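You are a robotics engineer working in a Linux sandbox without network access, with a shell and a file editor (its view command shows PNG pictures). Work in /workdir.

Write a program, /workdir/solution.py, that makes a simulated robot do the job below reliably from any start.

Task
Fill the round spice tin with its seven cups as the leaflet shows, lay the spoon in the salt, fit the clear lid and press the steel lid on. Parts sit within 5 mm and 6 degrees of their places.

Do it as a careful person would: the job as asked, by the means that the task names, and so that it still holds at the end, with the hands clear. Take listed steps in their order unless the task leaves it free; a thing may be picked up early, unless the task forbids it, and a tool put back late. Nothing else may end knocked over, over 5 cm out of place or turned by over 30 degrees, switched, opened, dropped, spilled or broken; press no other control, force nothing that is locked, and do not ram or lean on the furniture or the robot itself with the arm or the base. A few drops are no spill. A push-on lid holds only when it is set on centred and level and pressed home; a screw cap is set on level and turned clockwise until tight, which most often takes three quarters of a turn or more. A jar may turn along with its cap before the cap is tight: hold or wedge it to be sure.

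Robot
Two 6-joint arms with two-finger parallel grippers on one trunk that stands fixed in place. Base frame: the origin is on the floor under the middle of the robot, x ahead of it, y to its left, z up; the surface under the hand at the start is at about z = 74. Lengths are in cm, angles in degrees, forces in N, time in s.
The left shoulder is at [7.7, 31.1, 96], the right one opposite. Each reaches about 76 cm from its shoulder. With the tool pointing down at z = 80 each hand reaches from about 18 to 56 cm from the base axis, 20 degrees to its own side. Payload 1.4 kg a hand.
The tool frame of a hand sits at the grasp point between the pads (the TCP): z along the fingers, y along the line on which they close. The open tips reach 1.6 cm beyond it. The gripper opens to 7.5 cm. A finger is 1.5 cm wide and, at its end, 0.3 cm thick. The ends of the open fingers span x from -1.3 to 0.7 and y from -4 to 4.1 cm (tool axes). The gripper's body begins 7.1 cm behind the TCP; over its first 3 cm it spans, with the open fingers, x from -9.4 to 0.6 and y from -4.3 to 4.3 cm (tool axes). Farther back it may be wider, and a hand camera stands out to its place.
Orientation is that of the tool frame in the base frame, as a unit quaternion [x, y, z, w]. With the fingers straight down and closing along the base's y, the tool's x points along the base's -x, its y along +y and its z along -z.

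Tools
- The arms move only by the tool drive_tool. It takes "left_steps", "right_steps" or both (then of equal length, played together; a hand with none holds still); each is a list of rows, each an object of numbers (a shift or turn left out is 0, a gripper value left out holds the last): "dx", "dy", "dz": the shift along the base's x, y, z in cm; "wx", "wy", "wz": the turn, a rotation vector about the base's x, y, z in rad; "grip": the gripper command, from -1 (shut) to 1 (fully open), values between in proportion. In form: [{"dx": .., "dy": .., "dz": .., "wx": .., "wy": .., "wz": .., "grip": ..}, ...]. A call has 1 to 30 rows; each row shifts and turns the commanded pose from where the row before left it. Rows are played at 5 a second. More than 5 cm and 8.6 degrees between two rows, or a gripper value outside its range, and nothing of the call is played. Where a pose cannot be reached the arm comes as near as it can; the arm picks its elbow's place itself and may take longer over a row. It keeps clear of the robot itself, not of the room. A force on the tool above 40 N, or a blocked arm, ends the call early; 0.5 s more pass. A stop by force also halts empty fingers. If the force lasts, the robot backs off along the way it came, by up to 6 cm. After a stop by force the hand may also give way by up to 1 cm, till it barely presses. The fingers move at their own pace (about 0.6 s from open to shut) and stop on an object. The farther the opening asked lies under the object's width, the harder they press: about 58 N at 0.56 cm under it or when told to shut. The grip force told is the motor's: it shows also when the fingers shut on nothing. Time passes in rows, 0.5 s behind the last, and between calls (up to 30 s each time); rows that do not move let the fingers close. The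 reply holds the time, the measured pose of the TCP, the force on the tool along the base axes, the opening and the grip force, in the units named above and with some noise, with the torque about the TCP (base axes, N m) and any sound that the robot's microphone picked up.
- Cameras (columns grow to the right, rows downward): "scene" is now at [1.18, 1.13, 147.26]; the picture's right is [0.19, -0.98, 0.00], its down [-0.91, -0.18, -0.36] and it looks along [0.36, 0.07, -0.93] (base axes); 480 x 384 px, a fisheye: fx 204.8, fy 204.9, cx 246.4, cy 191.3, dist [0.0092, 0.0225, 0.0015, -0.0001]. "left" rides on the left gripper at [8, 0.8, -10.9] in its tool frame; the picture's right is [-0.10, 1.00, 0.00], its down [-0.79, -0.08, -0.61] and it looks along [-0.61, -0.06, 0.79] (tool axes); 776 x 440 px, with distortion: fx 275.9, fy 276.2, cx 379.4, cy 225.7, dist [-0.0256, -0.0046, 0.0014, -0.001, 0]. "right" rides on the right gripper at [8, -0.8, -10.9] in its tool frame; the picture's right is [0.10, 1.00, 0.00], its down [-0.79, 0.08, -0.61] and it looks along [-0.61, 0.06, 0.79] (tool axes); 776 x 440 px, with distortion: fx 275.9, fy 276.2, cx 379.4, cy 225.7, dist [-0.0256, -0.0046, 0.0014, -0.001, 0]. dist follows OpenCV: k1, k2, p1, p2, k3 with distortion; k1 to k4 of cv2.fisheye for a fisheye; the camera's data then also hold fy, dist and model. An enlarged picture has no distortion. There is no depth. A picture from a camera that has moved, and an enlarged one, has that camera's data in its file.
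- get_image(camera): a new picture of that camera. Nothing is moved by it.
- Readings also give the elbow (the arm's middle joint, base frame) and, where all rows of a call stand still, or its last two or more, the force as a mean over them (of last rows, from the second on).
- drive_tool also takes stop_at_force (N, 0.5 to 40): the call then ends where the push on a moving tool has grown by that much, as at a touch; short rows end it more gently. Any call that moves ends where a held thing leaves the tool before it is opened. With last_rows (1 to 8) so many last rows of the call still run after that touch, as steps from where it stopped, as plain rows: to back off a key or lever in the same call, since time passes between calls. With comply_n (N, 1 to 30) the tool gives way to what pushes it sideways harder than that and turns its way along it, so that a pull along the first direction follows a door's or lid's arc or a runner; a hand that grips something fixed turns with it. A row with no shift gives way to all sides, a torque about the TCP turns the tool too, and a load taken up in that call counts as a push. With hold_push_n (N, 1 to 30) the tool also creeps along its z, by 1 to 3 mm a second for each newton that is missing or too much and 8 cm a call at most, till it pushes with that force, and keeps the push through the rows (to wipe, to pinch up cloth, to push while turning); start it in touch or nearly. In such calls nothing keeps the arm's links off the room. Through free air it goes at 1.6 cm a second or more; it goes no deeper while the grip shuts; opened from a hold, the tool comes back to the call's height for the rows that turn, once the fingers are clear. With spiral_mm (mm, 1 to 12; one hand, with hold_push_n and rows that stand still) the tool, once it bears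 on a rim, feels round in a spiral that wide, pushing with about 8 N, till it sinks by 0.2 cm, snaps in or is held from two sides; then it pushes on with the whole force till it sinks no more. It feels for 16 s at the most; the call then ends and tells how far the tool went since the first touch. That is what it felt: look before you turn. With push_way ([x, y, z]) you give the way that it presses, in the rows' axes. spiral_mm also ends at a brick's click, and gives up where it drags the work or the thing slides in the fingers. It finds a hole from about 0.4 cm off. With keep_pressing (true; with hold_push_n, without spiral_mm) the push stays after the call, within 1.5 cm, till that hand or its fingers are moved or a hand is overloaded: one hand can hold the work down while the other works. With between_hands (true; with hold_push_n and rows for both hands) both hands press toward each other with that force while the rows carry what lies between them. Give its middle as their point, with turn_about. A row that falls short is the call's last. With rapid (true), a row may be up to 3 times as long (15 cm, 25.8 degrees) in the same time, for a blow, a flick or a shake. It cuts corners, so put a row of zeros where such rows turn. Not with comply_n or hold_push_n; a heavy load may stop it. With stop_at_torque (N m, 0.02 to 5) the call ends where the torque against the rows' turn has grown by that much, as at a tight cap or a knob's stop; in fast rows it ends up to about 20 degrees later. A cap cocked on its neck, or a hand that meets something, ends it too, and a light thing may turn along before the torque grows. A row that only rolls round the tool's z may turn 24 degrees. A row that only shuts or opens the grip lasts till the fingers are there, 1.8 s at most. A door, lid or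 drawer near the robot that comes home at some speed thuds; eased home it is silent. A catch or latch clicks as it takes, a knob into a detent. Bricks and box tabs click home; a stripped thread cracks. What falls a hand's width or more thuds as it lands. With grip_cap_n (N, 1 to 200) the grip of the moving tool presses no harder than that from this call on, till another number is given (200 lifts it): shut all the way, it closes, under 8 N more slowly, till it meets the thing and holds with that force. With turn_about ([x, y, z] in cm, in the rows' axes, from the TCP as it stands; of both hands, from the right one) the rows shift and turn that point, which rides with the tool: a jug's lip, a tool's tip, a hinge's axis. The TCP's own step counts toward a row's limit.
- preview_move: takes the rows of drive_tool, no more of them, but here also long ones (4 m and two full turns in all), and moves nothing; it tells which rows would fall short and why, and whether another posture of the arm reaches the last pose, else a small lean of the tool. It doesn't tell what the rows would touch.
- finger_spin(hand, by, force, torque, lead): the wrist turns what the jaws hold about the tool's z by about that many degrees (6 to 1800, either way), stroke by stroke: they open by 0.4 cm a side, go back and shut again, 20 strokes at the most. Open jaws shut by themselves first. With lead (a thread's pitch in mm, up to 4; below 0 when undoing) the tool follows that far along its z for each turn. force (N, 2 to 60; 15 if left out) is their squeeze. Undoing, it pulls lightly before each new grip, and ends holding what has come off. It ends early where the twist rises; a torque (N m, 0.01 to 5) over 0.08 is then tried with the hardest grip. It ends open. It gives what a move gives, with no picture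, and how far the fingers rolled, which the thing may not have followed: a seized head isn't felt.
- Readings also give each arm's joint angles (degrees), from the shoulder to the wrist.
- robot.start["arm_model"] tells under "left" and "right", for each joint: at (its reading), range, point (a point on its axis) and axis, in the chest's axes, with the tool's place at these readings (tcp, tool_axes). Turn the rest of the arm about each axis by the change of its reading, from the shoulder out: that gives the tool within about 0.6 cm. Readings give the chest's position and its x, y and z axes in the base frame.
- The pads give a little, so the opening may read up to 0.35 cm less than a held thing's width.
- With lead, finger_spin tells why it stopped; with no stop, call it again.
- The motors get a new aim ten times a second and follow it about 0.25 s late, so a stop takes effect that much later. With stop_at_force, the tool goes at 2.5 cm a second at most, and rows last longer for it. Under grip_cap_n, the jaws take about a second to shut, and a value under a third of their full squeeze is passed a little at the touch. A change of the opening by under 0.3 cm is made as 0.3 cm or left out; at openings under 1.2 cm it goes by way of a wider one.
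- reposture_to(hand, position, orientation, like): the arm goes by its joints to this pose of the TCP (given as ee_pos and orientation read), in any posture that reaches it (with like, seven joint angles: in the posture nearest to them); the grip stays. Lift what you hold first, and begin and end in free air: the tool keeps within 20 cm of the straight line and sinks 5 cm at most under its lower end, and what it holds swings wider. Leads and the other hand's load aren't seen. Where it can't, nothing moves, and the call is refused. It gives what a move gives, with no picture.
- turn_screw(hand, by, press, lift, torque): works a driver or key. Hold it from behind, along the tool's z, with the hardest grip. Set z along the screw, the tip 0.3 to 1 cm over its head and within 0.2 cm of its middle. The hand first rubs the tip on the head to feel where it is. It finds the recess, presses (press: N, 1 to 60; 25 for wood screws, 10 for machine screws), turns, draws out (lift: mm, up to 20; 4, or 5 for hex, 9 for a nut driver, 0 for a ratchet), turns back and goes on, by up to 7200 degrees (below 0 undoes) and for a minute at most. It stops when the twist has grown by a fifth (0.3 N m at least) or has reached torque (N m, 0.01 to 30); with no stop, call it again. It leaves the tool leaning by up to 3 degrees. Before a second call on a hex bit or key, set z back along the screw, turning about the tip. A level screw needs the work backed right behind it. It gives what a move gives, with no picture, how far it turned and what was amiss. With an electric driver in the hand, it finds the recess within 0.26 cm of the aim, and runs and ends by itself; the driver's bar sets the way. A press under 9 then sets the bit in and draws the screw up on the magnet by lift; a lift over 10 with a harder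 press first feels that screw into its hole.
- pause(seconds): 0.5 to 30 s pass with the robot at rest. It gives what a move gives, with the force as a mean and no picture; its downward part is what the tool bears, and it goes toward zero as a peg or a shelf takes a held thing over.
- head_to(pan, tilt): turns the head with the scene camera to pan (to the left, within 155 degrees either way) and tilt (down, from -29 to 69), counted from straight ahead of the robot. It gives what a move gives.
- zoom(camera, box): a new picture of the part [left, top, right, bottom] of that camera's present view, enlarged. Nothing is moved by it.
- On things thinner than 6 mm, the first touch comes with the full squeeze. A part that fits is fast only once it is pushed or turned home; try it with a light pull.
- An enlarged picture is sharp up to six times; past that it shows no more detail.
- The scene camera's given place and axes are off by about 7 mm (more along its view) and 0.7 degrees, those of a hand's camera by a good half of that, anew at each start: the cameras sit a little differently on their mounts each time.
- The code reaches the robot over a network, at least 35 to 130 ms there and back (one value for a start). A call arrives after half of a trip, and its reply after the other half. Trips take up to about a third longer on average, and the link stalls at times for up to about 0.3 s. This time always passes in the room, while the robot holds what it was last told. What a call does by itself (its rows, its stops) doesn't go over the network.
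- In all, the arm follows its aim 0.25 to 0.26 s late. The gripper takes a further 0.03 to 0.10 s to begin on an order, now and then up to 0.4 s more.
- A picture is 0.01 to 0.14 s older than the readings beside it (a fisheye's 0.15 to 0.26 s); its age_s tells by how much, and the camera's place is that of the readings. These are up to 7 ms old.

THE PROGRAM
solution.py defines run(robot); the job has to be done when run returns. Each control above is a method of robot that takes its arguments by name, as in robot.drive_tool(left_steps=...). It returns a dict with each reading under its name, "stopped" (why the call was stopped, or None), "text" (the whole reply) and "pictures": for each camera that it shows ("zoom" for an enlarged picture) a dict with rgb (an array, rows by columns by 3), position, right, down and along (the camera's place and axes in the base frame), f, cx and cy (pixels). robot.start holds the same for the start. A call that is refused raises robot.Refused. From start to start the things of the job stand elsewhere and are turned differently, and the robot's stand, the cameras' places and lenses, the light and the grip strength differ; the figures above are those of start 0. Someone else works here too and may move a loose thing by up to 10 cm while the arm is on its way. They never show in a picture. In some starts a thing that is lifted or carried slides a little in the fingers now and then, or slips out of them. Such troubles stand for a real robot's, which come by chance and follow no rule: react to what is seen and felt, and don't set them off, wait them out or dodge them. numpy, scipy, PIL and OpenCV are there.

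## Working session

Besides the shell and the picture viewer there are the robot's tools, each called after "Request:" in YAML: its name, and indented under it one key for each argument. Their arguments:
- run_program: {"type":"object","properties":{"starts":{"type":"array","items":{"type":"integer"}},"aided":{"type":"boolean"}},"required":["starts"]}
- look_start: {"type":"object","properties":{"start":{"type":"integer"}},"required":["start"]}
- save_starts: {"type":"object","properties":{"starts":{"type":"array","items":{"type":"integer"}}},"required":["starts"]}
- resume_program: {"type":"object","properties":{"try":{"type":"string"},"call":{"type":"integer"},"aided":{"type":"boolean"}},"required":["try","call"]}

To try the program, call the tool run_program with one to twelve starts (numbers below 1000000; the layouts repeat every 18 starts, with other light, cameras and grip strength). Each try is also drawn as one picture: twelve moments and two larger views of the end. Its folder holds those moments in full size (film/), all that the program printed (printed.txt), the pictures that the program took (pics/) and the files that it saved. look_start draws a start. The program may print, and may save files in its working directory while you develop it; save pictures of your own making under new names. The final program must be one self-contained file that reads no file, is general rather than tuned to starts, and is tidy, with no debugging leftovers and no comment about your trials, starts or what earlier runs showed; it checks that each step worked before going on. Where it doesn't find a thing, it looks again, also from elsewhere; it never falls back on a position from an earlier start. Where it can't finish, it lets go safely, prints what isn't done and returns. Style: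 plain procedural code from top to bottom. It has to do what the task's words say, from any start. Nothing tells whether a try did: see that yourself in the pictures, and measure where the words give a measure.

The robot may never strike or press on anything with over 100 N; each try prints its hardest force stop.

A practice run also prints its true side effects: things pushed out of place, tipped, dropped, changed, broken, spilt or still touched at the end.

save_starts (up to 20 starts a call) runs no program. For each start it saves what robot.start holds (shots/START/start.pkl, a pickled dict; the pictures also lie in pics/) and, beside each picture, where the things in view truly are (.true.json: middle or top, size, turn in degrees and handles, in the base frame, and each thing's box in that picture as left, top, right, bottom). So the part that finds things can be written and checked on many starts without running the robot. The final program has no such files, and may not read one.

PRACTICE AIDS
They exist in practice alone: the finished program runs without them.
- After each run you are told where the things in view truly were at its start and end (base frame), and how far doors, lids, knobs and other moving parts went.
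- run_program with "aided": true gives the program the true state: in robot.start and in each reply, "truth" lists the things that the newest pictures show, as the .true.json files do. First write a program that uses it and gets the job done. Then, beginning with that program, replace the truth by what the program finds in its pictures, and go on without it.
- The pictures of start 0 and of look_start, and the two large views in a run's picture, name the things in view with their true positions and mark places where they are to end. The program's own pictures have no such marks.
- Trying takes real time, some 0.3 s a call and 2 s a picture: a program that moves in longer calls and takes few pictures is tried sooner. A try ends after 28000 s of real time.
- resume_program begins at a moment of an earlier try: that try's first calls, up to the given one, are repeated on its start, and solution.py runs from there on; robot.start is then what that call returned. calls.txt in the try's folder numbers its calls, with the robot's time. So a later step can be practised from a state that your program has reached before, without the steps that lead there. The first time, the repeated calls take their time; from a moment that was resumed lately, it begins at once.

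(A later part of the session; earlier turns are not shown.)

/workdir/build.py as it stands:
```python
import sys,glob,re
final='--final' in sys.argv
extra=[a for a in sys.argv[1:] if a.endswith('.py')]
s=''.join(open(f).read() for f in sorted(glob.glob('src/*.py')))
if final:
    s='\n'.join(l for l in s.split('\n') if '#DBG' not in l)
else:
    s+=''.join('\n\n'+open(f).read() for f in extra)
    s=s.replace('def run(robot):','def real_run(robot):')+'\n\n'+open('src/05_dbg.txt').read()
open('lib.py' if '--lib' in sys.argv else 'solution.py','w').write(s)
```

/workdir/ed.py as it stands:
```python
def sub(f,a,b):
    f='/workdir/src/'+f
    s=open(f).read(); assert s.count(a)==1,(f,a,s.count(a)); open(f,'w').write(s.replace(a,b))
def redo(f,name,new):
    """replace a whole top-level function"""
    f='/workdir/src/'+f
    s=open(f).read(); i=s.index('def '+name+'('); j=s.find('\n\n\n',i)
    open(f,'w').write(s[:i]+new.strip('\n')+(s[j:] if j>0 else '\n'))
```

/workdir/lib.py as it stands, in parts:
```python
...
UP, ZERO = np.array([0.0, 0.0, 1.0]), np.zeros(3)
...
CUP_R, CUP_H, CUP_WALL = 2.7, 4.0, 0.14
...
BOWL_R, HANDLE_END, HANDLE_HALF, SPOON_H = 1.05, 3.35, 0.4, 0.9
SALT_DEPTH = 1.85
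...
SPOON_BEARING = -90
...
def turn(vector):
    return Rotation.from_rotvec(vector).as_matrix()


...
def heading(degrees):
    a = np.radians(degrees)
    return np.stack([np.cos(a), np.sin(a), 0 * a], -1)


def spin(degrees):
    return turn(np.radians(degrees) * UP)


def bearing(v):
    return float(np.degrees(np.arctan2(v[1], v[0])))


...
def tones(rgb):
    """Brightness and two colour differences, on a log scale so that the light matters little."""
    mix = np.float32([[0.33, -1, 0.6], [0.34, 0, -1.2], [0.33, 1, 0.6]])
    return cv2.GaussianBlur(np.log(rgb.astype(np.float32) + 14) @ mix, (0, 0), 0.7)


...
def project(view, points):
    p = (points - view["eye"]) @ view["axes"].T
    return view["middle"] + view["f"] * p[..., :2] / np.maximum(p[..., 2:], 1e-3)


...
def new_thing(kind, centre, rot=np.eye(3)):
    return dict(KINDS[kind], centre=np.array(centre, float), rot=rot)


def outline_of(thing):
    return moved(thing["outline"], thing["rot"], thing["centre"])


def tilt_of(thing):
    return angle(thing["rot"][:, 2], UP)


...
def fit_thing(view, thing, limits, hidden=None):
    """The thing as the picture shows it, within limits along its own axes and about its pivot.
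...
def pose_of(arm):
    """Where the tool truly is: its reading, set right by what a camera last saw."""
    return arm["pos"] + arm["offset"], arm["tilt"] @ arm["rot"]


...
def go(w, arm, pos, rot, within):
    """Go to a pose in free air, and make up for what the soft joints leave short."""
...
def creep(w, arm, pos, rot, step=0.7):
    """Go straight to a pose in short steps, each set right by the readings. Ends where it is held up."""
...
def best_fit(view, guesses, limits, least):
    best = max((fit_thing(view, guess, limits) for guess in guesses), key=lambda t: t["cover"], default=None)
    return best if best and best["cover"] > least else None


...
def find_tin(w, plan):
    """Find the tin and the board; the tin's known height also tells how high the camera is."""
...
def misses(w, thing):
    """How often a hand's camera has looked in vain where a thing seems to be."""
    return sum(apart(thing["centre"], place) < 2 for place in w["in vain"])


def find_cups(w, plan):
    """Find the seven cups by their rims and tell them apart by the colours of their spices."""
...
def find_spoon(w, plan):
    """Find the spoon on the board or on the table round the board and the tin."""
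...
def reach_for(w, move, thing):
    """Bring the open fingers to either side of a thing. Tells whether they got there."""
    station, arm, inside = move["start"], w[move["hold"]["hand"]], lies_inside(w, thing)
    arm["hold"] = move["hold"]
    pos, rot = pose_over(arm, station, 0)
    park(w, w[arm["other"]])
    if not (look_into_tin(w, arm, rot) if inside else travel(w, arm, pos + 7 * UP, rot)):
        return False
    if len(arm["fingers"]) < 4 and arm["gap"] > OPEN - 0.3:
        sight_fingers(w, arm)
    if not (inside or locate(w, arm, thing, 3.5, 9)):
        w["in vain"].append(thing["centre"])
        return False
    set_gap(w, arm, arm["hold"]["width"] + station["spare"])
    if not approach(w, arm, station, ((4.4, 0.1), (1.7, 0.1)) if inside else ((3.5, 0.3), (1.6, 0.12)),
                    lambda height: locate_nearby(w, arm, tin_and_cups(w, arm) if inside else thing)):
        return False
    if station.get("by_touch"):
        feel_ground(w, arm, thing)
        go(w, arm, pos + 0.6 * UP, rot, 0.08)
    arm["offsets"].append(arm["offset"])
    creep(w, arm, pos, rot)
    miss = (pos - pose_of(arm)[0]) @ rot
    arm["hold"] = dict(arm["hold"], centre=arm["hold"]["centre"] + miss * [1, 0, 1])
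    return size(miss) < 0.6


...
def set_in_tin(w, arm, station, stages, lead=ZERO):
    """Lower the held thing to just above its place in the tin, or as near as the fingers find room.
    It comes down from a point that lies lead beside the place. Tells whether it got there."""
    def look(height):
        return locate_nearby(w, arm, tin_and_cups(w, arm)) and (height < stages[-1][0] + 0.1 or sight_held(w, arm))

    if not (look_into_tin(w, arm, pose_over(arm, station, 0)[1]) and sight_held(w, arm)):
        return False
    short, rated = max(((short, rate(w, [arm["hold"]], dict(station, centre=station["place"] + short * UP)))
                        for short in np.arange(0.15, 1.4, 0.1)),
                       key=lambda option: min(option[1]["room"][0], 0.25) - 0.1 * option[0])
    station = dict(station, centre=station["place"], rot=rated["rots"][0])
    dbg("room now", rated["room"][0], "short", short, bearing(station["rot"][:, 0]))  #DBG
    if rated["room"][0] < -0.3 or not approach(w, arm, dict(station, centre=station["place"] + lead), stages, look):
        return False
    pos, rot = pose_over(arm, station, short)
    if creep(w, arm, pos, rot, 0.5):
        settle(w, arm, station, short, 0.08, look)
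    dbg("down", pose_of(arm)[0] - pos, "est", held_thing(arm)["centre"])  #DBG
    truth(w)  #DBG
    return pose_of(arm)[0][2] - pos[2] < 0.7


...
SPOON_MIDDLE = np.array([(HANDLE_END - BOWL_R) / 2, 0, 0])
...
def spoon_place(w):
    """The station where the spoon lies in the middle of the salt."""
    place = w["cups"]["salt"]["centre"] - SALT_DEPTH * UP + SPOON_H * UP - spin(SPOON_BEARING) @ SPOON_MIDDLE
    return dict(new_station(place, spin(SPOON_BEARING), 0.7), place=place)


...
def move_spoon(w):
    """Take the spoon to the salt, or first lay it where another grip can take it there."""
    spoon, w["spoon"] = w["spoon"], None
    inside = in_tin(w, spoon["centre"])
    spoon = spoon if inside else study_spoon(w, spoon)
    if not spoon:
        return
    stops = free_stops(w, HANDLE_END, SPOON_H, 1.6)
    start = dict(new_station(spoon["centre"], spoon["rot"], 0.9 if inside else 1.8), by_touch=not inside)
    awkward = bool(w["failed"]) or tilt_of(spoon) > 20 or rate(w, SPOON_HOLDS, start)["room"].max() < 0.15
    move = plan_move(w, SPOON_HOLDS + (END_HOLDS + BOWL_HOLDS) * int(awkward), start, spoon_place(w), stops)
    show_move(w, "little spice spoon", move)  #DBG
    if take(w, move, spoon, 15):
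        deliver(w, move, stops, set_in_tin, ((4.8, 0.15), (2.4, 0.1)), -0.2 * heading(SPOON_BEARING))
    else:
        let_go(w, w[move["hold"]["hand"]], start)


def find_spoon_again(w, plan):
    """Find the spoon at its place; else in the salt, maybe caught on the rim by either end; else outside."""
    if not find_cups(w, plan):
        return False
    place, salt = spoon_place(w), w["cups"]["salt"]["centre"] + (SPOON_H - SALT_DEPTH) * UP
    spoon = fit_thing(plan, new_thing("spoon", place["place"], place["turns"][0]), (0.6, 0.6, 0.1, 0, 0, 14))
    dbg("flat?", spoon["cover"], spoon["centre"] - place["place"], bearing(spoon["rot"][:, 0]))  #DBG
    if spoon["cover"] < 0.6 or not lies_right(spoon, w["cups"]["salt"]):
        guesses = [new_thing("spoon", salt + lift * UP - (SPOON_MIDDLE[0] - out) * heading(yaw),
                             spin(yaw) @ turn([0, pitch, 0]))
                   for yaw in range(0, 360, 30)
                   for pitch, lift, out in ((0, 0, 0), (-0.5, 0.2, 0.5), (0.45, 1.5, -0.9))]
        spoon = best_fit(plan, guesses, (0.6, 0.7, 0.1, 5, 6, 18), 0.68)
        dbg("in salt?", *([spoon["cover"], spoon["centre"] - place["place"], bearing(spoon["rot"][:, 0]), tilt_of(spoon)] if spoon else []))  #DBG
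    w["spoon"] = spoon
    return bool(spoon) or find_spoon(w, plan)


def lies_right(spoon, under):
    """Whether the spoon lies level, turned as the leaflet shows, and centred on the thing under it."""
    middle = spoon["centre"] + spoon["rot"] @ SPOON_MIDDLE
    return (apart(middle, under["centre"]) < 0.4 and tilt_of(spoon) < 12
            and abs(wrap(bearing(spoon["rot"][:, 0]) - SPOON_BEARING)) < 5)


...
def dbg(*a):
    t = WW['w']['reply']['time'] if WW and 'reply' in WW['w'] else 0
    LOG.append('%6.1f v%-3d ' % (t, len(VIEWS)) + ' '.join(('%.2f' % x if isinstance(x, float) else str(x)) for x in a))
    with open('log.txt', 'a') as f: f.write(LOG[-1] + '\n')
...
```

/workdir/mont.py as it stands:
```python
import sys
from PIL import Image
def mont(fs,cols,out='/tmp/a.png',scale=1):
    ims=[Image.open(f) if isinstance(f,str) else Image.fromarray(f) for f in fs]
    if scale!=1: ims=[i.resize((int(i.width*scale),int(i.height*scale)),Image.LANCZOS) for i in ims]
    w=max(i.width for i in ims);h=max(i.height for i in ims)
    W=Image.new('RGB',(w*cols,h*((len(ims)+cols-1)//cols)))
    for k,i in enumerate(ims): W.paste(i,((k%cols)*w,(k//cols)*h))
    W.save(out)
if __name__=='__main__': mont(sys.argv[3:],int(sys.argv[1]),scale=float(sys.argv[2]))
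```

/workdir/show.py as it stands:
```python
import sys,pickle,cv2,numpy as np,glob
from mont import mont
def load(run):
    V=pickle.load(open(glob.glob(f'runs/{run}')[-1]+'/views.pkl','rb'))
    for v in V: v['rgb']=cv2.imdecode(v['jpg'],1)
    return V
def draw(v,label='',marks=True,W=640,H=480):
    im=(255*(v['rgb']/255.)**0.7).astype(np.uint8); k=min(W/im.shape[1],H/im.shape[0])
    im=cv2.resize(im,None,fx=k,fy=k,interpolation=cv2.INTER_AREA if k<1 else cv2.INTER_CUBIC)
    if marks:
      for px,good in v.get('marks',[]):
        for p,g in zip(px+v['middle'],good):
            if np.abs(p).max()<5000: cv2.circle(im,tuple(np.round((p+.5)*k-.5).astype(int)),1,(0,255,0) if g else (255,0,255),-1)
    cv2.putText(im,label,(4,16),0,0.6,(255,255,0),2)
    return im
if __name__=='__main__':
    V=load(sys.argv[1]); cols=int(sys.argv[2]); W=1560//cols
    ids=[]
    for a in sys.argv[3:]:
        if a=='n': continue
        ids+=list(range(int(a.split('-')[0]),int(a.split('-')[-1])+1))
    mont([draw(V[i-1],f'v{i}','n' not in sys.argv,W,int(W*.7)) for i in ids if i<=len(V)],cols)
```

Request:
resume_program:
  try: "047_start90037"
  call: 880
  aided: true

```text
start 90037: the program crashed; ended at 1153 s after 1 calls; force stops 0; side effects: spice spoon is still touched; picture: runs/048_start90037/film.png
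truly, at the start (base frame, cm): round spice tin middle [49.1, -12.8, 77.4], turned -84.0 degrees; salt cup middle [34.3, 18.3, 76.5], turned -48.0 degrees; turmeric cup middle [47.7, 31.9, 76.5], turned 2.0 degrees; chilli cup middle [66.3, 16.6, 76.4], turned -93.0 degrees; fennel cup middle [59.0, 7.5, 76.8], turned -90.0 degrees; mustard cup middle [57.6, 28.3, 76.8], turned -31.0 degrees; coriander cup middle [50.7, 19.7, 76.8], turned 88.0 degrees; cumin cup middle [59.0, 16.5, 76.8], turned -90.0 degrees; little spice spoon middle [40.2, 5.7, 75.2], turned -105.0 degrees; clear inner lid middle [47.0, -58.9, 75.5], turned -140.0 degrees; spice tin lid middle [53.7, -33.9, 76.1], turned -179.0 degrees; grey drying mat middle [52.9, -44.2, 74.2], turned -92.0 degrees
truly, at the end (base frame, cm): round spice tin middle [49.1, -12.8, 77.4], turned -84.0 degrees; salt cup middle [49.1, -12.8, 76.3], turned -88.0 degrees; turmeric cup middle [54.8, -12.9, 76.3], turned -61.0 degrees; chilli cup middle [52.1, -7.8, 76.3], turned -121.0 degrees; fennel cup middle [46.3, -7.8, 76.3], turned -157.0 degrees; mustard cup middle [43.4, -12.8, 76.3], turned -59.0 degrees; coriander cup middle [46.1, -17.7, 76.3], turned 136.0 degrees; cumin cup middle [51.8, -17.8, 76.3], turned 11.0 degrees; little spice spoon middle [49.2, -12.9, 79.4], turned -90.0 degrees; clear inner lid middle [47.0, -58.9, 75.5], turned -140.0 degrees; spice tin lid middle [53.7, -33.9, 76.1], turned -179.0 degrees; grey drying mat middle [52.9, -44.2, 74.2], turned -92.0 degrees; square beech board middle [50.0, 16.5, 74.4], turned -90.0 degrees; spice tin leaflet middle [82.1, -14.1, 87.3], turned -93.0 degrees
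Traceback (most recent call last):
  File "solution.py", line 4, in run
    print(r["right_ee_pos"], r["right_orientation"], r["right_finger_gap"])
          ~^^^^^^^^^^^^^^^^
KeyError: 'right_ee_pos'
```

```bash
cd /workdir && cat > solution.py <<'E'
import numpy as np
def run(robot):
    def show():
        r = robot.get_image(camera="scene")
        for t in r.get("truth", []):
            if t["name"] in ("round spice tin","salt cup","little spice spoon"): print({k:t[k] for k in t if k in("name","centre","size","yaw","tilt")})
    show()
    for k in range(5):
        r=robot.drive_tool(right_steps=[{"dz":-0.3},{"dz":0}])
        print(r["right_ee_pos"], r["right_orientation"], r["right_ft_force"])
        show()
E
```

```text
(no output)
```

Request:
resume_program:
  try: "047_start90037"
  call: 880
  aided: true

```text
start 90037: the program ran to its end; ended at 1158 s after 11 calls; force stops 0; side effects: spice spoon is still touched; picture: runs/049_start90037/film.png
truly, at the start (base frame, cm): round spice tin middle [49.1, -12.8, 77.4], turned -84.0 degrees; salt cup middle [34.3, 18.3, 76.5], turned -48.0 degrees; turmeric cup middle [47.7, 31.9, 76.5], turned 2.0 degrees; chilli cup middle [66.3, 16.6, 76.4], turned -93.0 degrees; fennel cup middle [59.0, 7.5, 76.8], turned -90.0 degrees; mustard cup middle [57.6, 28.3, 76.8], turned -31.0 degrees; coriander cup middle [50.7, 19.7, 76.8], turned 88.0 degrees; cumin cup middle [59.0, 16.5, 76.8], turned -90.0 degrees; little spice spoon middle [40.2, 5.7, 75.2], turned -105.0 degrees; clear inner lid middle [47.0, -58.9, 75.5], turned -140.0 degrees; spice tin lid middle [53.7, -33.9, 76.1], turned -179.0 degrees; grey drying mat middle [52.9, -44.2, 74.2], turned -92.0 degrees
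truly, at the end (base frame, cm): round spice tin middle [49.1, -12.8, 77.4], turned -84.0 degrees; salt cup middle [49.1, -12.8, 76.3], turned -88.0 degrees; turmeric cup middle [54.8, -12.9, 76.3], turned -61.0 degrees; chilli cup middle [52.1, -7.8, 76.3], turned -121.0 degrees; fennel cup middle [46.3, -7.8, 76.3], turned -157.0 degrees; mustard cup middle [43.4, -12.8, 76.3], turned -59.0 degrees; coriander cup middle [46.1, -17.7, 76.3], turned 136.0 degrees; cumin cup middle [51.8, -17.8, 76.3], turned 11.0 degrees; little spice spoon middle [49.3, -13.0, 78.7], turned -90.0 degrees; clear inner lid middle [47.0, -58.9, 75.5], turned -140.0 degrees; spice tin lid middle [53.7, -33.9, 76.1], turned -179.0 degrees; grey drying mat middle [52.9, -44.2, 74.2], turned -92.0 degrees; square beech board middle [50.0, 16.5, 74.4], turned -90.0 degrees; spice tin leaflet middle [82.1, -14.1, 87.3], turned -93.0 degrees
{'name': 'round spice tin', 'centre': [49.1, -12.8, 77.4], 'size': [17.8, 17.8, 6.8], 'yaw': -84.0, 'tilt': 0}
{'name': 'salt cup', 'centre': [49.1, -12.8, 76.3], 'size': [5.4, 5.4, 4.0], 'yaw': -88.0, 'tilt': 0}
{'name': 'little spice spoon', 'centre': [49.2, -12.9, 79.4], 'size': [4.4, 2.1, 0.9], 'yaw': -90.0, 'tilt': 2}
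[49.45, -13.62, 80.59] [0.718, -0.686, -0.065, -0.098] [-0.4, 0.8, 1.0]
{'name': 'round spice tin', 'centre': [49.1, -12.8, 77.4], 'size': [17.8, 17.8, 6.8], 'yaw': -84.0, 'tilt': 0}
{'name': 'salt cup', 'centre': [49.1, -12.8, 76.3], 'size': [5.4, 5.4, 4.0], 'yaw': -88.0, 'tilt': 0}
{'name': 'little spice spoon', 'centre': [49.2, -13.0, 79.1], 'size': [4.4, 2.1, 0.9], 'yaw': -90.0, 'tilt': 2}
[49.48, -13.6, 80.35] [0.718, -0.686, -0.065, -0.098] [-0.7, -0.2, 0.3]
{'name': 'round spice tin', 'centre': [49.1, -12.8, 77.4], 'size': [17.8, 17.8, 6.8], 'yaw': -84.0, 'tilt': 0}
{'name': 'salt cup', 'centre': [49.1, -12.8, 76.3], 'size': [5.4, 5.4, 4.0], 'yaw': -88.0, 'tilt': 0}
{'name': 'little spice spoon', 'centre': [49.2, -13.0, 78.8], 'size': [4.4, 2.1, 0.9], 'yaw': -90.0, 'tilt': 2}
[49.56, -13.65, 80.24] [0.717, -0.687, -0.064, -0.099] [7.7, 3.2, 0.9]
{'name': 'round spice tin', 'centre': [49.1, -12.8, 77.4], 'size': [17.8, 17.8, 6.8], 'yaw': -84.0, 'tilt': 0}
{'name': 'salt cup', 'centre': [49.1, -12.8, 76.3], 'size': [5.4, 5.4, 4.0], 'yaw': -88.0, 'tilt': 0}
{'name': 'little spice spoon', 'centre': [49.3, -13.0, 78.7], 'size': [4.4, 2.1, 0.9], 'yaw': -90.0, 'tilt': 2}
[49.54, -13.6, 80.19] [0.718, -0.686, -0.065, -0.099] [1.7, 0.2, 2.4]
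{'name': 'round spice tin', 'centre': [49.1, -12.8, 77.4], 'size': [17.8, 17.8, 6.8], 'yaw': -84.0, 'tilt': 0}
{'name': 'salt cup', 'centre': [49.1, -12.8, 76.3], 'size': [5.4, 5.4, 4.0], 'yaw': -88.0, 'tilt': 0}
{'name': 'little spice spoon', 'centre': [49.3, -13.0, 78.7], 'size': [4.4, 2.1, 0.9], 'yaw': -90.0, 'tilt': 2}
[49.55, -13.6, 80.15] [0.718, -0.686, -0.065, -0.099] [1.4, -0.4, 4.0]
{'name': 'round spice tin', 'centre': [49.1, -12.8, 77.4], 'size': [17.8, 17.8, 6.8], 'yaw': -84.0, 'tilt': 0}
{'name': 'salt cup', 'centre': [49.1, -12.8, 76.3], 'size': [5.4, 5.4, 4.0], 'yaw': -88.0, 'tilt': 0}
{'name': 'little spice spoon', 'centre': [49.3, -13.0, 78.7], 'size': [4.4, 2.1, 0.9], 'yaw': -90.0, 'tilt': 2}
```

```bash
cd /workdir && grep -vE " go |gap |standing" runs/046_start90031/log.txt | awk '/==== clear/{f=1} /==== spice tin/{f=0} f' | sed -E 's/ +/ /g' | grep -v reach | cut -c1-130 | head -120
```

```text
1396.5 v199 ==== clear inner lid right pitch 20 yaw 0 w 2.0 [0.21 0. 2.16] room 0.60 [ 41.17 -59.65 75.92] -40 -> [ 53.55 -11.83 7
1407.6 v200 fix [0.08 0.53 0.98] [ 0.81 -0.42 0. ] cover 0.97
1411.8 v200 creep [ 0. 0.05 -0.1 ] [-3.9 4.7 1.3]
1412.9 v200 creep [-0.05 0.03 0.04] [-0.9 0.4 -0.1]
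1414.1 v200 creep [0.16 0.15 0.26] [ 4.5 -3.6 -0.9]
1415.2 v200 creep [-0.02 -0.06 0.26] [-0.7 0.2 0.5]
1415.2 v201 fix [ 0.03 -0.02 -0.03] [-0.03 0.06 -0. ] cover 0.90
1415.2 v201 stage 3.50 0.15 est [ 41.3 -59.62 79.22]
1416.7 v201 creep [ 0.05 -0.12 0.29] [-0.1 0.5 0.6]
1417.6 v201 creep [0.16 0.04 0.27] [-0.1 0. 0.5]
1417.6 v202 fix [0.1 0.12 0.01] [-0.02 -0.02 0. ] cover 0.82
1417.6 v202 stage 1.60 0.11 est [ 41.17 -59.58 77.3 ]
1418.8 v202 creep [ 0.25 -0.21 0.33] [ 0.6 0.1 -0.3]
1419.7 v202 creep [0.09 0.07 0.13] [-1.6 1.1 0.8]
1423.4 v202 creep [ 0.04 -0.08 0.37] [-0.1 0.2 -2.2]
1424.4 v202 creep [0.16 0.01 0.07] [ 1. 0.1 -2. ]
1425.3 v202 creep [ 0. -0.04 0.04] [-0.1 -0.1 -1.2]
1426.5 v202 creep [ 0.03 -0.04 -0.11] [ 0.4 0. -2.5]
1427.7 v202 creep [ 0.04 -0.02 -0.02] [ 0.1 0.1 -2.2]
1428.8 v202 creep [-0.1 -0.01 -0.01] [ 0.6 -0.5 -1.8]
1428.8 v203 held [ 0.06 -0.01 0. ] [-0.25 -0.13 0. ] cover 0.85 2.05
1434.8 v204 fix [-0.13 -0.02 0.1 ] [-0.04 0.77 -0.09] cover 0.75
1434.8 v205 held [ 0. -0. 0.02] [-0.07 -0.23 0. ] cover 0.84 2.05
1434.8 v205 room now 0.60 short 0.15 20.00
1437.5 v205 creep [-0.03 -0.1 0.05] [ 0. -0.1 -0.8]
1437.5 v206 fix [-0.01 -0.07 -0.07] [-0.08 0.05 -0.13] cover 0.76
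1437.5 v207 held [-0. 0. -0.01] [0. 0.09 0. ] cover 0.85 2.05
1437.5 v207 stage 6.50 0.11 est [ 53.62 -11.76 85.12]
1439.2 v207 creep [-0.14 -0.02 -0.11] [-2.1 -0.7 -0.4]
1440.4 v207 creep [ 0.16 -0. 0.39] [ 2.2 0. -0.7]
1441.3 v207 creep [-0.13 0.06 -0.07] [-1. -0.1 -0.3]
1441.3 v208 fix [-0.04 0.08 -0. ] [ 0.15 -0.1 0.16] cover 0.72
1441.3 v208 stage 3.30 0.10 est [ 53.63 -11.75 82.1 ]
1442.6 v208 creep [0.01 0.03 0.22] [-2.4 -0.7 -0.9]
1443.6 v208 creep [-0.18 0.05 -0.04] [-1.5 0.3 -1.2]
1444.5 v208 creep [-0.13 -0.12 -0.28] [3.4 2. 0.9]
1445.6 v208 creep [-0.06 -0.06 -0.32] [3.7 1. 1.1]
1446.5 v208 creep [-0.09 0.02 -0.38] [-2.6 0.5 3.4]
1447.5 v208 creep [-0.01 -0.16 -0.76] [-5.7 -3.2 6.3]
1447.5 v208 HELD UP 1.24
1447.5 v208 down [0.01 0.17 1.23] est [ 53.57 -11.65 80.08]
1448.6 v208 creep [-0.02 0.05 0.55] [-2.4 -1.7 0.5]
1449.8 v208 creep [0.24 0.14 0.77] [-2.1 -0.6 -1.1]
1450.9 v208 creep [0.07 0.02 0.7 ] [-0.2 -0.7 -2.2]
1452.1 v208 creep [-0.2 0.04 -0.25] [ 9. 3.1 -1.3]
1453.0 v208 creep [-0.14 0. -0.21] [2.4 0.8 0.3]
1454.0 v208 creep [0.18 0.1 0.18] [ 0.4 0.1 -1.9]
1454.9 v208 creep [-0.09 -0.03 -0.29] [-1.7 0.5 -0.9]
1455.9 v208 creep [-0.08 0.07 -0.4 ] [-3.2 -1. -3.9]
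1459.7 v209 TIN AGAIN [-0.04 0. 0. ]
1465.5 v210 fix [-0.05 0.02 0.1 ] [-0.01 0.27 0.06] cover 0.74
1465.5 v211 held [-0.1 0. 0.03] [ -0.32 -10.21 -0. ] cover 0.89 2.05
1465.5 v211 room now -0.02 short 0.15 -70.00
1470.9 v211 creep [-0.33 -0.03 -0.96] [-2.6 -0.3 0.3]
1470.9 v212 fix [ 0.06 0.16 -0.18] [-0.45 -1.31 -0.09] cover 0.65
1470.9 v213 held [ 0. 0. -0.01] [ 0.13 -0.05 0. ] cover 0.83 2.05
1470.9 v213 stage 6.50 0.47 est [ 53.86 -11.66 86.02]
1473.3 v214 fix [ 0.01 -0.03 -0.03] [-0.03 0.13 -0.09] cover 0.67
1473.3 v215 held [-0. -0. -0.01] [0.07 0.02 0. ] cover 0.92 2.05
1473.3 v215 stage 6.50 0.10 est [ 53.45 -11.87 85.02]
1474.9 v215 creep [-0.14 -0.33 -0.86] [-1.1 0.2 -1.7]
1476.0 v215 creep [-0.1 0.08 -0.09] [ 9.5 3.4 -0.4]
1477.2 v215 creep [ 0.23 -0.11 0.33] [ 1.6 0.4 -2. ]
1477.2 v216 fix [ 0.08 -0.26 -0.02] [ 0.35 0.11 -0.24] cover 0.63
1477.2 v216 stage 3.30 0.28 est [ 53.44 -12.07 81.69]
1482.5 v217 fix [-0.08 0.23 0.05] [-0.09 -0.15 0.31] cover 0.64
1482.5 v217 stage 3.30 0.07 est [ 53.59 -11.84 82.06]
1483.9 v217 creep [-0.07 0.04 -0.18] [4.9 2.9 0.7]
1484.8 v217 creep [ 0.01 -0.04 0.04] [2.1 1.2 0. ]
1485.8 v217 creep [ 0.03 -0.08 -0.36] [-3.8 -1.5 0.9]
1486.8 v217 creep [-0.04 0.07 -0.72] [9.4 4.1 2.8]
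1486.8 v217 HELD UP 2.10
1486.8 v217 down [ 0.07 -0.07 2.1 ] est [ 53.6 -11.9 80.95]
1487.7 v217 creep [0.03 0.01 0.66] [-2.5 -1. 0.4]
1488.9 v217 creep [0.02 0.02 0.53] [ 2.2 1. -1.1]
1490.0 v217 creep [-0.02 0.05 0.08] [-0.4 0.4 -1.1]
1491.0 v217 creep [ 0.03 0. -0.06] [ 2.2 1.1 -0.9]
1491.9 v217 creep [ 0.01 0.07 -0.02] [-3.4 -1. -1.6]
1493.1 v217 creep [-0.02 -0.1 0.05] [ 8.9 3.4 -1.1]
1496.8 v218 TIN AGAIN [0.05 0.01 0. ]
1496.8 v218 FALLBACK
1505.9 v218 ground [-0.15 -0.15 -0.88] time: 1505.9|left_ee_pos: [14.48, 51.64, 97.55]|left_orientation: [-0.571, 0.821, 0.003, 0.
1509.1 v218 creep [-0.27 0.21 0.58] [-0.4 0.8 0.1]
1510.2 v218 creep [ 0.28 -0.21 0.57] [ 1.2 0. -1.3]
1511.4 v218 creep [-0.06 0.03 -0.03] [ 1.1 -0.1 -0.5]
1512.5 v218 creep [-0.08 -0.02 -0.18] [-0.4 0.9 -1.1]
1513.7 v218 creep [ 0.04 0.1 -0.22] [ 0.5 0. -0.6]
1514.8 v218 creep [-0.04 0.01 -0.15] [ 1.4 0.6 -1.6]
1516.0 v218 creep [ 0.01 0.03 -0.26] [ 0. 1.2 -1. ]
1517.2 v218 creep [-0.09 0.1 -0.56] [-4.1 4.5 -0.9]
1523.3 v219 ON TIN 0.57 [-1.72 0.33 4.48] 0.69 False
1523.3 v220 ==== clear inner lid right pitch 20 yaw 0 w 2.0 [0.21 0. 2.16] room 0.60 [ 41.11 -59.3 75.86] -40 -> [ 53.53 -11.82 78
1532.2 v221 fix [0.06 0.49 0.88] [ 0.94 -0.53 0.01] cover 0.97
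1537.4 v221 creep [-0.09 0.11 -0.24] [-0.3 0.7 0.3]
1538.5 v221 creep [0.1 0.12 0.05] [-0.4 0. 0.7]
1539.7 v221 creep [-0.12 -0.03 0.09] [-0.5 -0.1 0.4]
1540.8 v221 creep [0.13 0.14 0.2 ] [ 6. -2.3 -1. ]
1540.8 v222 fix [0.19 0.12 0.03] [-0.09 0.03 -0. ] cover 0.90
1540.8 v222 stage 3.50 0.13 est [ 41.23 -59.31 79.22]
1542.2 v222 creep [ 0.26 -0. 0.28] [-1. 1.6 0. ]
1543.2 v222 creep [ 0.03 -0.02 0.19] [-0.6 -0.9 0.8]
1543.2 v223 fix [-0.1 -0.07 -0.06] [-0. 0.07 -0. ] cover 0.84
1543.2 v223 stage 1.60 0.13 est [ 41.03 -59.36 77.25]
1544.4 v223 creep [ 0.2 -0.15 0.45] [-0.3 -1. 0.4]
1545.3 v223 creep [0.06 0. 0.31] [-1.2 0.2 0.6]
1546.3 v223 creep [ 0.05 -0.17 0.19] [-1.2 0.3 0. ]
1549.8 v223 creep [ 0.09 -0.11 0.38] [ 0.4 -1.5 -2.5]
1550.8 v223 creep [ 0.27 -0.09 0.04] [ 0.8 -0.5 -4.2]
1551.7 v223 creep [ 0.05 -0.18 0.05] [ 0.4 -0.7 -2.2]
1552.9 v223 creep [-0.12 0.04 -0.02] [ 0.1 -0.1 -2. ]
1554.0 v223 creep [ 0.09 0.09 -0.08] [-0.3 0. -2.3]
1555.2 v223 creep [-0.04 0.12 -0.15] [-0.2 -0.2 -2.2]
1555.2 v224 held [ 0.07 -0.01 -0.02] [-0.01 -0.21 0. ] cover 0.84 2.07
1561.2 v225 fix [-0.15 0.02 0.08] [-0. 1. 0.03] cover 0.74
1561.2 v226 held [ 0. -0. 0.02] [-0.13 -0.2 0. ] cover 0.87 2.07
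1561.2 v226 room now 0.60 short 0.15 25.00
1563.9 v226 creep [-0.06 0.01 -0.16] [ 0.1 -0.8 0.2]
1563.9 v227 fix [ 0.03 -0.1 -0.07] [-0.1 -0.15 -0.21] cover 0.77
1563.9 v228 held [ 0. 0. -0.] [-0.07 0.05 -0. ] cover 0.87 2.07
1563.9 v228 stage 6.50 0.10 est [ 53.59 -11.9 85.32]
```

```bash
cd /workdir && python3 build.py --lib; cat t51.py | head -50; echo ------; cat t52.py | head -40; cat src/05_dbg.txt; nproc
```

```text
from lib import *
import glob,os,sys
rows=[]
for d in sorted(glob.glob('shots/*/start.pkl'),key=lambda d:int(d.split('/')[1])):
    s=int(d.split('/')[1]); S=pickle.load(open(d,'rb')); r=[s,s%18]
    for c in ('scene','left','right'):
        im=S['pictures'][c]['rgb']; t=tones(im); h,wd=im.shape[:2]
        t=t[h//8:h//2+h//8,wd//4:-wd//4]
        m=np.median(t.reshape(-1,3),0)
        g=im.astype(np.float32).mean(2); n=np.abs(g-cv2.GaussianBlur(g,(0,0),1))[h//8:h//2+h//8,wd//4:-wd//4]
        r+=[m[0],m[1],np.median(n)]
    rows.append(r)
for r in rows:
    if r[0]>=int(sys.argv[1]): print('%6d %2d '%tuple(r[:2])+' | '.join('%.2f %5.2f %.2f'%tuple(r[k:k+3]) for k in (2,5,8)))
------
import glob,re,numpy as np,collections
R=collections.defaultdict(list)
for f in sorted(glob.glob('runs/0[234]*_start*/log.txt')):
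    if int(f[5:8])<25: continue
    kind=None;phase=0;n=0
    for l in open(f):
        if '====' in l and 'pitch' in l:
            kind=('cup' if ' cup ' in l else 'spoon' if 'spoon' in l else 'clear' if 'clear' in l else 'steel'); phase=0;n=0
            if ' w 4.0' in l: kind='slide'
            pitch=re.search(r'pitch (-?\d+)',l).group(1)
        elif re.search(r' gap 0 ',l): phase=1;n=0
        elif ' fix ' in l and kind:
            c=float(l.split('cover')[1]); 
            if c>0: R[(kind,phase,min(n,1))].append((c,f[5:-8],l.split()[1],pitch,re.sub(' +',' ',l.split('fix')[1].split('cover')[0])))
            n+=1
for k in sorted(R):
    v=sorted(R[k]); print(k,len(v),np.percentile([x[0] for x in v],[1,5,50]).round(2))
    for x in v[:6 if k[1]==0 and k[0]!='slide' else 2]: print('     ',*x)
import pickle, time, traceback
np.set_printoptions(precision=2, suppress=True, linewidth=220)
VIEWS = []
LOG = []
WW = {}
def keep(view):
    view["marks"] = []
    d = {k: x for k, x in view.items() if k not in ('tones', 'rgb', 'edges')}
    d['jpg'] = cv2.imencode('.jpg', view['rgb'], [cv2.IMWRITE_JPEG_QUALITY, 93, cv2.IMWRITE_JPEG_SAMPLING_FACTOR, cv2.IMWRITE_JPEG_SAMPLING_FACTOR_444])[1]
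    VIEWS.append(d)
def dbg(*a):
    t = WW['w']['reply']['time'] if WW and 'reply' in WW['w'] else 0
    LOG.append('%6.1f v%-3d ' % (t, len(VIEWS)) + ' '.join(('%.2f' % x if isinstance(x, float) else str(x)) for x in a))
    with open('log.txt', 'a') as f: f.write(LOG[-1] + '\n')
def dump():
    pickle.dump(VIEWS, open('views.pkl', 'wb'))
MODEL = {'left': {'at': [-33.03, 5.07, 0.0, 101.58, 72.81, 90.42, -33.05], 'range': [[-148.0, 173.0], [-88.0, 118.0], [0.0, 0.0], [2.0, 175.0], [-88.0, 88.0], [2.0, 178.0], [-118.0, 118.0]], 'point': [[6.0, 30.0, -4.09], [7.68, 31.09, 0.0], [7.68, 31.09, 0.0], [9.63, 32.36, 26.3], [30.75, 46.09, 25.02], [34.12, 48.28, 17.66], [30.83, 46.17, 14.09]], 'axis': [[0.0, 0.0, -1.0], [-0.545, 0.8384, 0.0], [0.0, 0.0, 0.0], [-0.545, 0.8384, 0.0], [-0.545, 0.8384, 0.0], [0.8384, 0.545, 0.0094], [-0.0039, -0.0112, 0.9999]], 'slides': [False, False, False, False, False, False, False], 'tcp': [26.48, 46.32, 0.98], 'tool_axes': [[-1.0, 0.0003, -0.0039], [0.0003, 0.9999, 0.0112], [0.0039, 0.0112, -0.9999]]}, 'right': {'at': [31.77, 17.0, 0.0, 87.02, 75.86, 89.55, 31.88], 'range': [[-148.0, 173.0], [-88.0, 118.0], [0.0, 0.0], [2.0, 175.0], [-88.0, 88.0], [2.0, 178.0], [-118.0, 118.0]], 'point': [[6.0, -30.0, -4.09], [7.7, -28.94, 0.0], [7.7, -28.94, 0.0], [14.26, -24.88, 25.25], [35.71, -11.6, 25.13], [39.08, -9.52, 17.74], [35.71, -11.57, 14.2]], 'axis': [[0.0, 0.0, 1.0], [-0.5265, 0.8502, 0.0], [0.0, 0.0, 0.0], [-0.5265, 0.8502, 0.0], [-0.5265, 0.8502, 0.0], [-0.8502, -0.5265, -0.002], [-0.0025, 0.0078, -1.0]], 'slides': [False, False, False, False, False, False, False], 'tcp': [31.28, -11.46, 1.11], 'tool_axes': [[-1.0, 0.0019, 0.0025], [0.002, 1.0, 0.0078], [-0.0025, 0.0078, -1.0]]}}
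class Patched:
    def __init__(self, robot):
        self.r = robot
        pics = {}
        for c in ("scene", "left", "right"):
            reply = robot.get_image(camera=c); pics[c] = reply["pictures"][c]
        self.start = dict(robot.start, **robot.pause(seconds=0.5))
        self.start.update(arm_model=MODEL, pictures=pics)
    def __getattr__(self, k): return getattr(self.r, k)
def run(robot):
    try:
        if "arm_model" not in robot.start or len(robot.start.get("pictures", {})) < 3: robot = Patched(robot)
        real_run(robot)
    except BaseException:
        dbg(traceback.format_exc()); print(traceback.format_exc()[-900:])
    import resource
    dbg('END', 'mem', resource.getrusage(resource.RUSAGE_SELF).ru_maxrss // 1024, 'cpu', time.process_time())
    dump()
2
```

```bash
cd /workdir && cat > t55.py <<'E'
import lib,glob,re,sys
from lib import *
from show import load
lib.dbg=lambda *a:None
def test(run,i):
    v=V[i-1]; plan=dict(v,tones=tones(v['rgb']),edges=None,marks=[])
    w={'cups':{},'spoon':None,'in vain':[]}
    if not(find_tin(w,plan) and find_cups(w,plan)): return print(run,i,'no')
    salt=w["cups"]["salt"]["centre"] + (SPOON_H - SALT_DEPTH) * UP
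    guesses = [new_thing("spoon", salt + lift * UP - (SPOON_MIDDLE[0] - out) * heading(yaw), spin(yaw) @ turn([0, pitch, 0]))
                   for yaw in range(0, 360, 30) for pitch, lift, out in ((0, 0, 0), (-0.5, 0.2, 0.5), (0.45, 1.5, -0.9))]
    s=best_fit(plan, guesses, (0.6, 0.7, 0.1, 5, 6, 18), 0)
    print(run,i,'%.2f'%s['cover'],s['centre']-salt,'%.0f %.0f'%(bearing(s['rot'][:,0]),tilt_of(s)),'outside',find_spoon(w,plan) and '%.2f'%w['spoon']['cover'],flush=True)
V=load('047_start90037')
for i in (174,178,179,180): test('90037',i)
for f in sorted(glob.glob('runs/04[67]_start*/log.txt')):
    l=[l for l in open(f) if 'flat?' in l]
    if not l: continue
    V=load(f.split('/')[1]); test(f[5:-8],int(l[0].split()[1][1:]))
E
time python3 t55.py
```

```text
90037 174 0.72 [0.16 0.8  0.1 ] -116 28 outside False
90037 178 0.68 [0.08 0.49 0.07] -68 8 outside False
90037 179 0.67 [ 0.82 -0.12  0.11] 154 31 outside 0.58
90037 180 0.65 [0.1  0.84 0.08] -89 33 outside False
046_start90030 139 0.53 [-1.09 -2.04  1.6 ] 35 22 outside 0.95
046_start90031 176 0.60 [-1.73 -2.05  1.74] 12 28 outside 0.96
046_start90032 154 0.58 [-0.42 -2.23  1.56] 46 27 outside 0.93
046_start90033 170 0.57 [-1.88 -2.11  1.84] 16 23 outside 0.88
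046_start90034 137 0.58 [1.9  1.49 1.63] -108 26 outside 0.89
046_start90035 160 0.48 [1.9  1.72 1.74] -106 27 outside 0.89
046_start90036 174 0.61 [-1.85 -2.08  1.77] 18 24 outside 0.89
046_start90038 162 0.59 [1.68 1.71 1.66] -106 24 outside 0.87
046_start90039 134 0.57 [ 1.99 -0.88  1.49] -154 25 outside 0.90
046_start90040 143 0.55 [-0.71 -2.44  1.71] 41 23 outside 0.90
046_start90041 186 0.65 [-1.82 -2.08  1.75] 14 28 outside 0.89
047_start90023 151 0.56 [-1.49 -1.86  1.6 ] 14 28 outside 0.89
047_start90037 162 0.56 [-1.77 -2.    1.76] 12 28 outside 0.89
047_start90043 164 0.57 [-0.4  -1.95  1.44] 40 23 outside 0.86
047_start90049 169 0.61 [1.81 1.32 1.56] -108 23 outside 0.96
047_start90055 174 0.62 [-1.86 -2.12  1.8 ] 17 24 outside 0.90
047_start90059 161 0.58 [-1.84 -1.79  1.71] 8 28 outside 0.90
real	5m54.496s
user	5m50.582s
sys	0m2.299s
```

```bash
cd /workdir && cat > t56.py <<'E'
from lib import *
from show import load
from mont import mont
V=load('047_start90037'); ims=[]
for i in (174,178,179,180):
    v=V[i-1]; p=project(v,np.array([49.57,-13.05,78.3])).astype(int)
    im=v['rgb'][p[1]-45:p[1]+45,p[0]-45:p[0]+45]
    ims.append(cv2.resize(im,None,fx=4.3,fy=4.3,interpolation=cv2.INTER_CUBIC))
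mont(ims,4)
E
python3 t56.py
```

```text
(no output)
```

View /tmp/a.png

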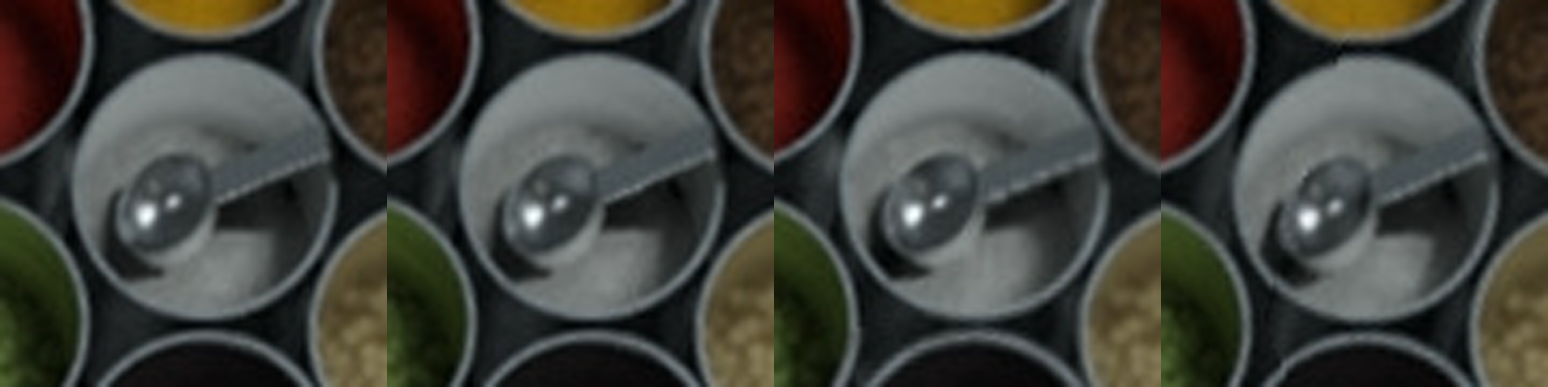

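```bash
cd /workdir && cp -r src old/src_v12 && python3 - <<'E'
from ed import *
sub('70_spoon.py','-0.2 * heading(SPOON_BEARING)','-0.35 * heading(SPOON_BEARING)')
sub('50_handle.py','return pose_of(arm)[0][2] - pos[2] < 0.7','return pose_of(arm)[0][2] - pos[2] < 0.45')
sub('50_handle.py','''    creep(w, arm, pos, rot)
    miss =''','''    creep(w, arm, pos, rot)
    if pose_of(arm)[0][2] < pos[2] - 0.45:
        go(w, arm, pos, rot, 0.1)
    miss =''')
redo('70_spoon.py','find_spoon_again','''def spoon_in_cup(plan, cup):
    """The spoon that best fits into a cup's picture: lying in it, or caught on the rim by either end."""
    flat, spoons = cup["centre"] + (SPOON_H - SALT_DEPTH) * UP, []
    for pitch, lift, out in ((0, 0, 0), (-0.5, 0.2, 0.5), (0.45, 1.5, -0.9)):
        for yaw in range(0, 360, 30):
            bowl = flat + lift * UP - (SPOON_MIDDLE[0] - out) * heading(yaw)
            spoon = fit_thing(plan, new_thing("spoon", bowl, spin(yaw) @ turn([0, pitch, 0])), (0.6, 0.7, 0.1, 5, 6, 18))
            points = outline_of(spoon)[:, 0] - cup["centre"]
            if (np.hypot(points[:, 0], points[:, 1])[points[:, 2] < -0.5] < CUP_R + 0.1).all():
                spoons.append(spoon)
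    return max(spoons, default=None, key=lambda spoon: spoon["cover"])


def find_spoon_again(w, plan):
    """Find the spoon at its place; else in the salt cup or outside the tin, whichever shows more clearly."""
    if not find_cups(w, plan):
        return False
    place, salt = spoon_place(w), w["cups"]["salt"]
    w["spoon"] = fit_thing(plan, new_thing("spoon", place["place"], place["turns"][0]), (0.6, 0.6, 0.1, 0, 0, 14))
    dbg("flat?", w["spoon"]["cover"], w["spoon"]["centre"] - place["place"], bearing(w["spoon"]["rot"][:, 0]))  #DBG
    if w["spoon"]["cover"] < 0.6 or not lies_right(w["spoon"], salt):
        inside = spoon_in_cup(plan, salt)
        dbg("in salt?", *([inside["cover"], inside["centre"] - place["place"], bearing(inside["rot"][:, 0]), tilt_of(inside)] if inside else []))  #DBG
        outside = w["spoon"]["cover"] - 0.15 * misses(w, w["spoon"]) if find_spoon(w, plan) else 0
        if inside and inside["cover"] > max(outside, 0.62):
            w["spoon"] = inside
    return bool(w["spoon"])
''')
E
python3 build.py --lib; cat > t55.py <<'E'
import lib,glob,re,sys
from lib import *
from show import load
lib.dbg=lambda *a:None
def test(run,i):
    v=V[i-1]; plan=dict(v,tones=tones(v['rgb']),edges=None,marks=[])
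    w={'cups':{},'spoon':None,'in vain':[]}
    if not(find_tin(w,plan) and find_cups(w,plan)): return print(run,i,'no')
    salt=w["cups"]["salt"]["centre"] + (SPOON_H - SALT_DEPTH) * UP
    s=spoon_in_cup(plan,w['cups']['salt'])
    print(run,i,'%.2f'%s['cover'],s['centre']-salt,'%.0f %.0f'%(bearing(s['rot'][:,0]),tilt_of(s)),flush=True)
V=load('047_start90037')
for i in (174,178,179,180): test('90037',i)
E
time python3 t55.py; grep -l "in salt? 0" runs/*/log.txt | while read f; do echo $f; grep "in salt? 0" $f | cut -c1-100; done
```

```text
90037 174 0.72 [0.16 0.8  0.1 ] -116 28
90037 178 0.67 [0.01 0.58 0.24] -82 29
90037 179 0.67 [ 0.82 -0.12  0.11] 154 31
90037 180 0.65 [0.1  0.84 0.08] -89 33
runs/017_start0/log.txt
 113.0 v22  in salt? 0.42 [ 1.91 -0.94  0.1 ] -131.53
 244.3 v44  in salt? 0.76 [-0.44  0.28 -0.06] -86.42
runs/017_start13/log.txt
 118.0 v23  in salt? 0.46 [ 0.78 -2.84  0.07] 77.71
 234.2 v32  in salt? 0.47 [ 0.78 -2.85  0.05] 78.43
 338.8 v50  in salt? 0.65 [-0.28 -0.66  0.02] -72.60
 338.8 v51  in salt? 0.64 [-0.28 -0.65  0.02] -72.09
 338.8 v52  in salt? 0.59 [-0.33 -0.7   0.  ] -70.19
runs/017_start2/log.txt
 117.2 v22  in salt? 0.45 [ 1.88 -0.93  0.04] -129.53
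 236.9 v39  in salt? 0.81 [ 0.4  -0.04 -0.01] -97.61
runs/017_start6/log.txt
 103.4 v17  in salt? 0.45 [-0.15 -2.96  0.02] 48.36
 147.0 v20  in salt? 0.43 [-0.16 -2.96  0.05] 47.55
 186.7 v23  in salt? 0.49 [ 0.77 -2.86  0.08] 75.47
 282.2 v32  in salt? 0.49 [ 0.75 -2.89  0.06] 74.81
 282.2 v33  in salt? 0.42 [ 1.78 -1.01  0.04] -136.28
 338.0 v36  in salt? 0.53 [ 1.78 -1.93  0.02] -158.36
 338.0 v37  in salt? 0.50 [ 0.78 -2.89  0.08] 75.05
 398.2 v40  in salt? 0.41 [ 1.27 -2.54  0.08] 165.01
 398.2 v41  in salt? 0.52 [ 0.76 -2.94  0.03] 74.71
 398.2 v42  in salt? 0.43 [-0.17 -2.91  0.01] 42.98
 474.9 v44  in salt? 0.55 [ 1.76 -1.93  0.03] -159.11
 474.9 v45  in salt? 0.52 [ 0.77 -2.87  0.1 ] 75.36
runs/018_start18/log.txt
1366.5 v228 in salt? 0.67 [-2.04 -3.02  1.79] 8.67 24.20
1478.4 v242 in salt? 0.73 [-0.19 -0.15  0.13] -103.39 26.79
1530.9 v247 in salt? 0.71 [-0.24 -0.18  0.21] -104.84 28.54
1599.3 v255 in salt? 0.73 [ 0.28 -0.01 -0.01] -78.54 2.63
1662.6 v260 in salt? 0.76 [0.32 0.02 0.  ] -89.24 3.00
runs/018_start25/log.txt
 913.6 v136 in salt? 0.64 [-1.66 -2.97  1.66] 13.99 25.42
1007.4 v148 in salt? 0.74 [ 0.05 -0.04  0.  ] -93.46 4.61
runs/028_start42/log.txt
1319.1 v201 in salt? 0.80 [ 0.07 -0.1  -0.  ] -110.95 20.84
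1377.0 v207 in salt? 0.79 [ 0.42 -0.1  -0.  ] -104.67 7.27
runs/028_start48/log.txt
1234.2 v168 in salt? 0.73 [-1.07 -0.9   0.11] -76.87 27.57
1296.4 v174 in salt? 0.91 [-0.17 -0.77  0.39] -23.71 25.70
runs/047_start90037/log.txt
1175.0 v174 in salt? 0.69 [ 0.13 -0.55  0.22] -84.86 27.41
real	0m25.842s
user	0m25.498s
sys	0m0.384s
```

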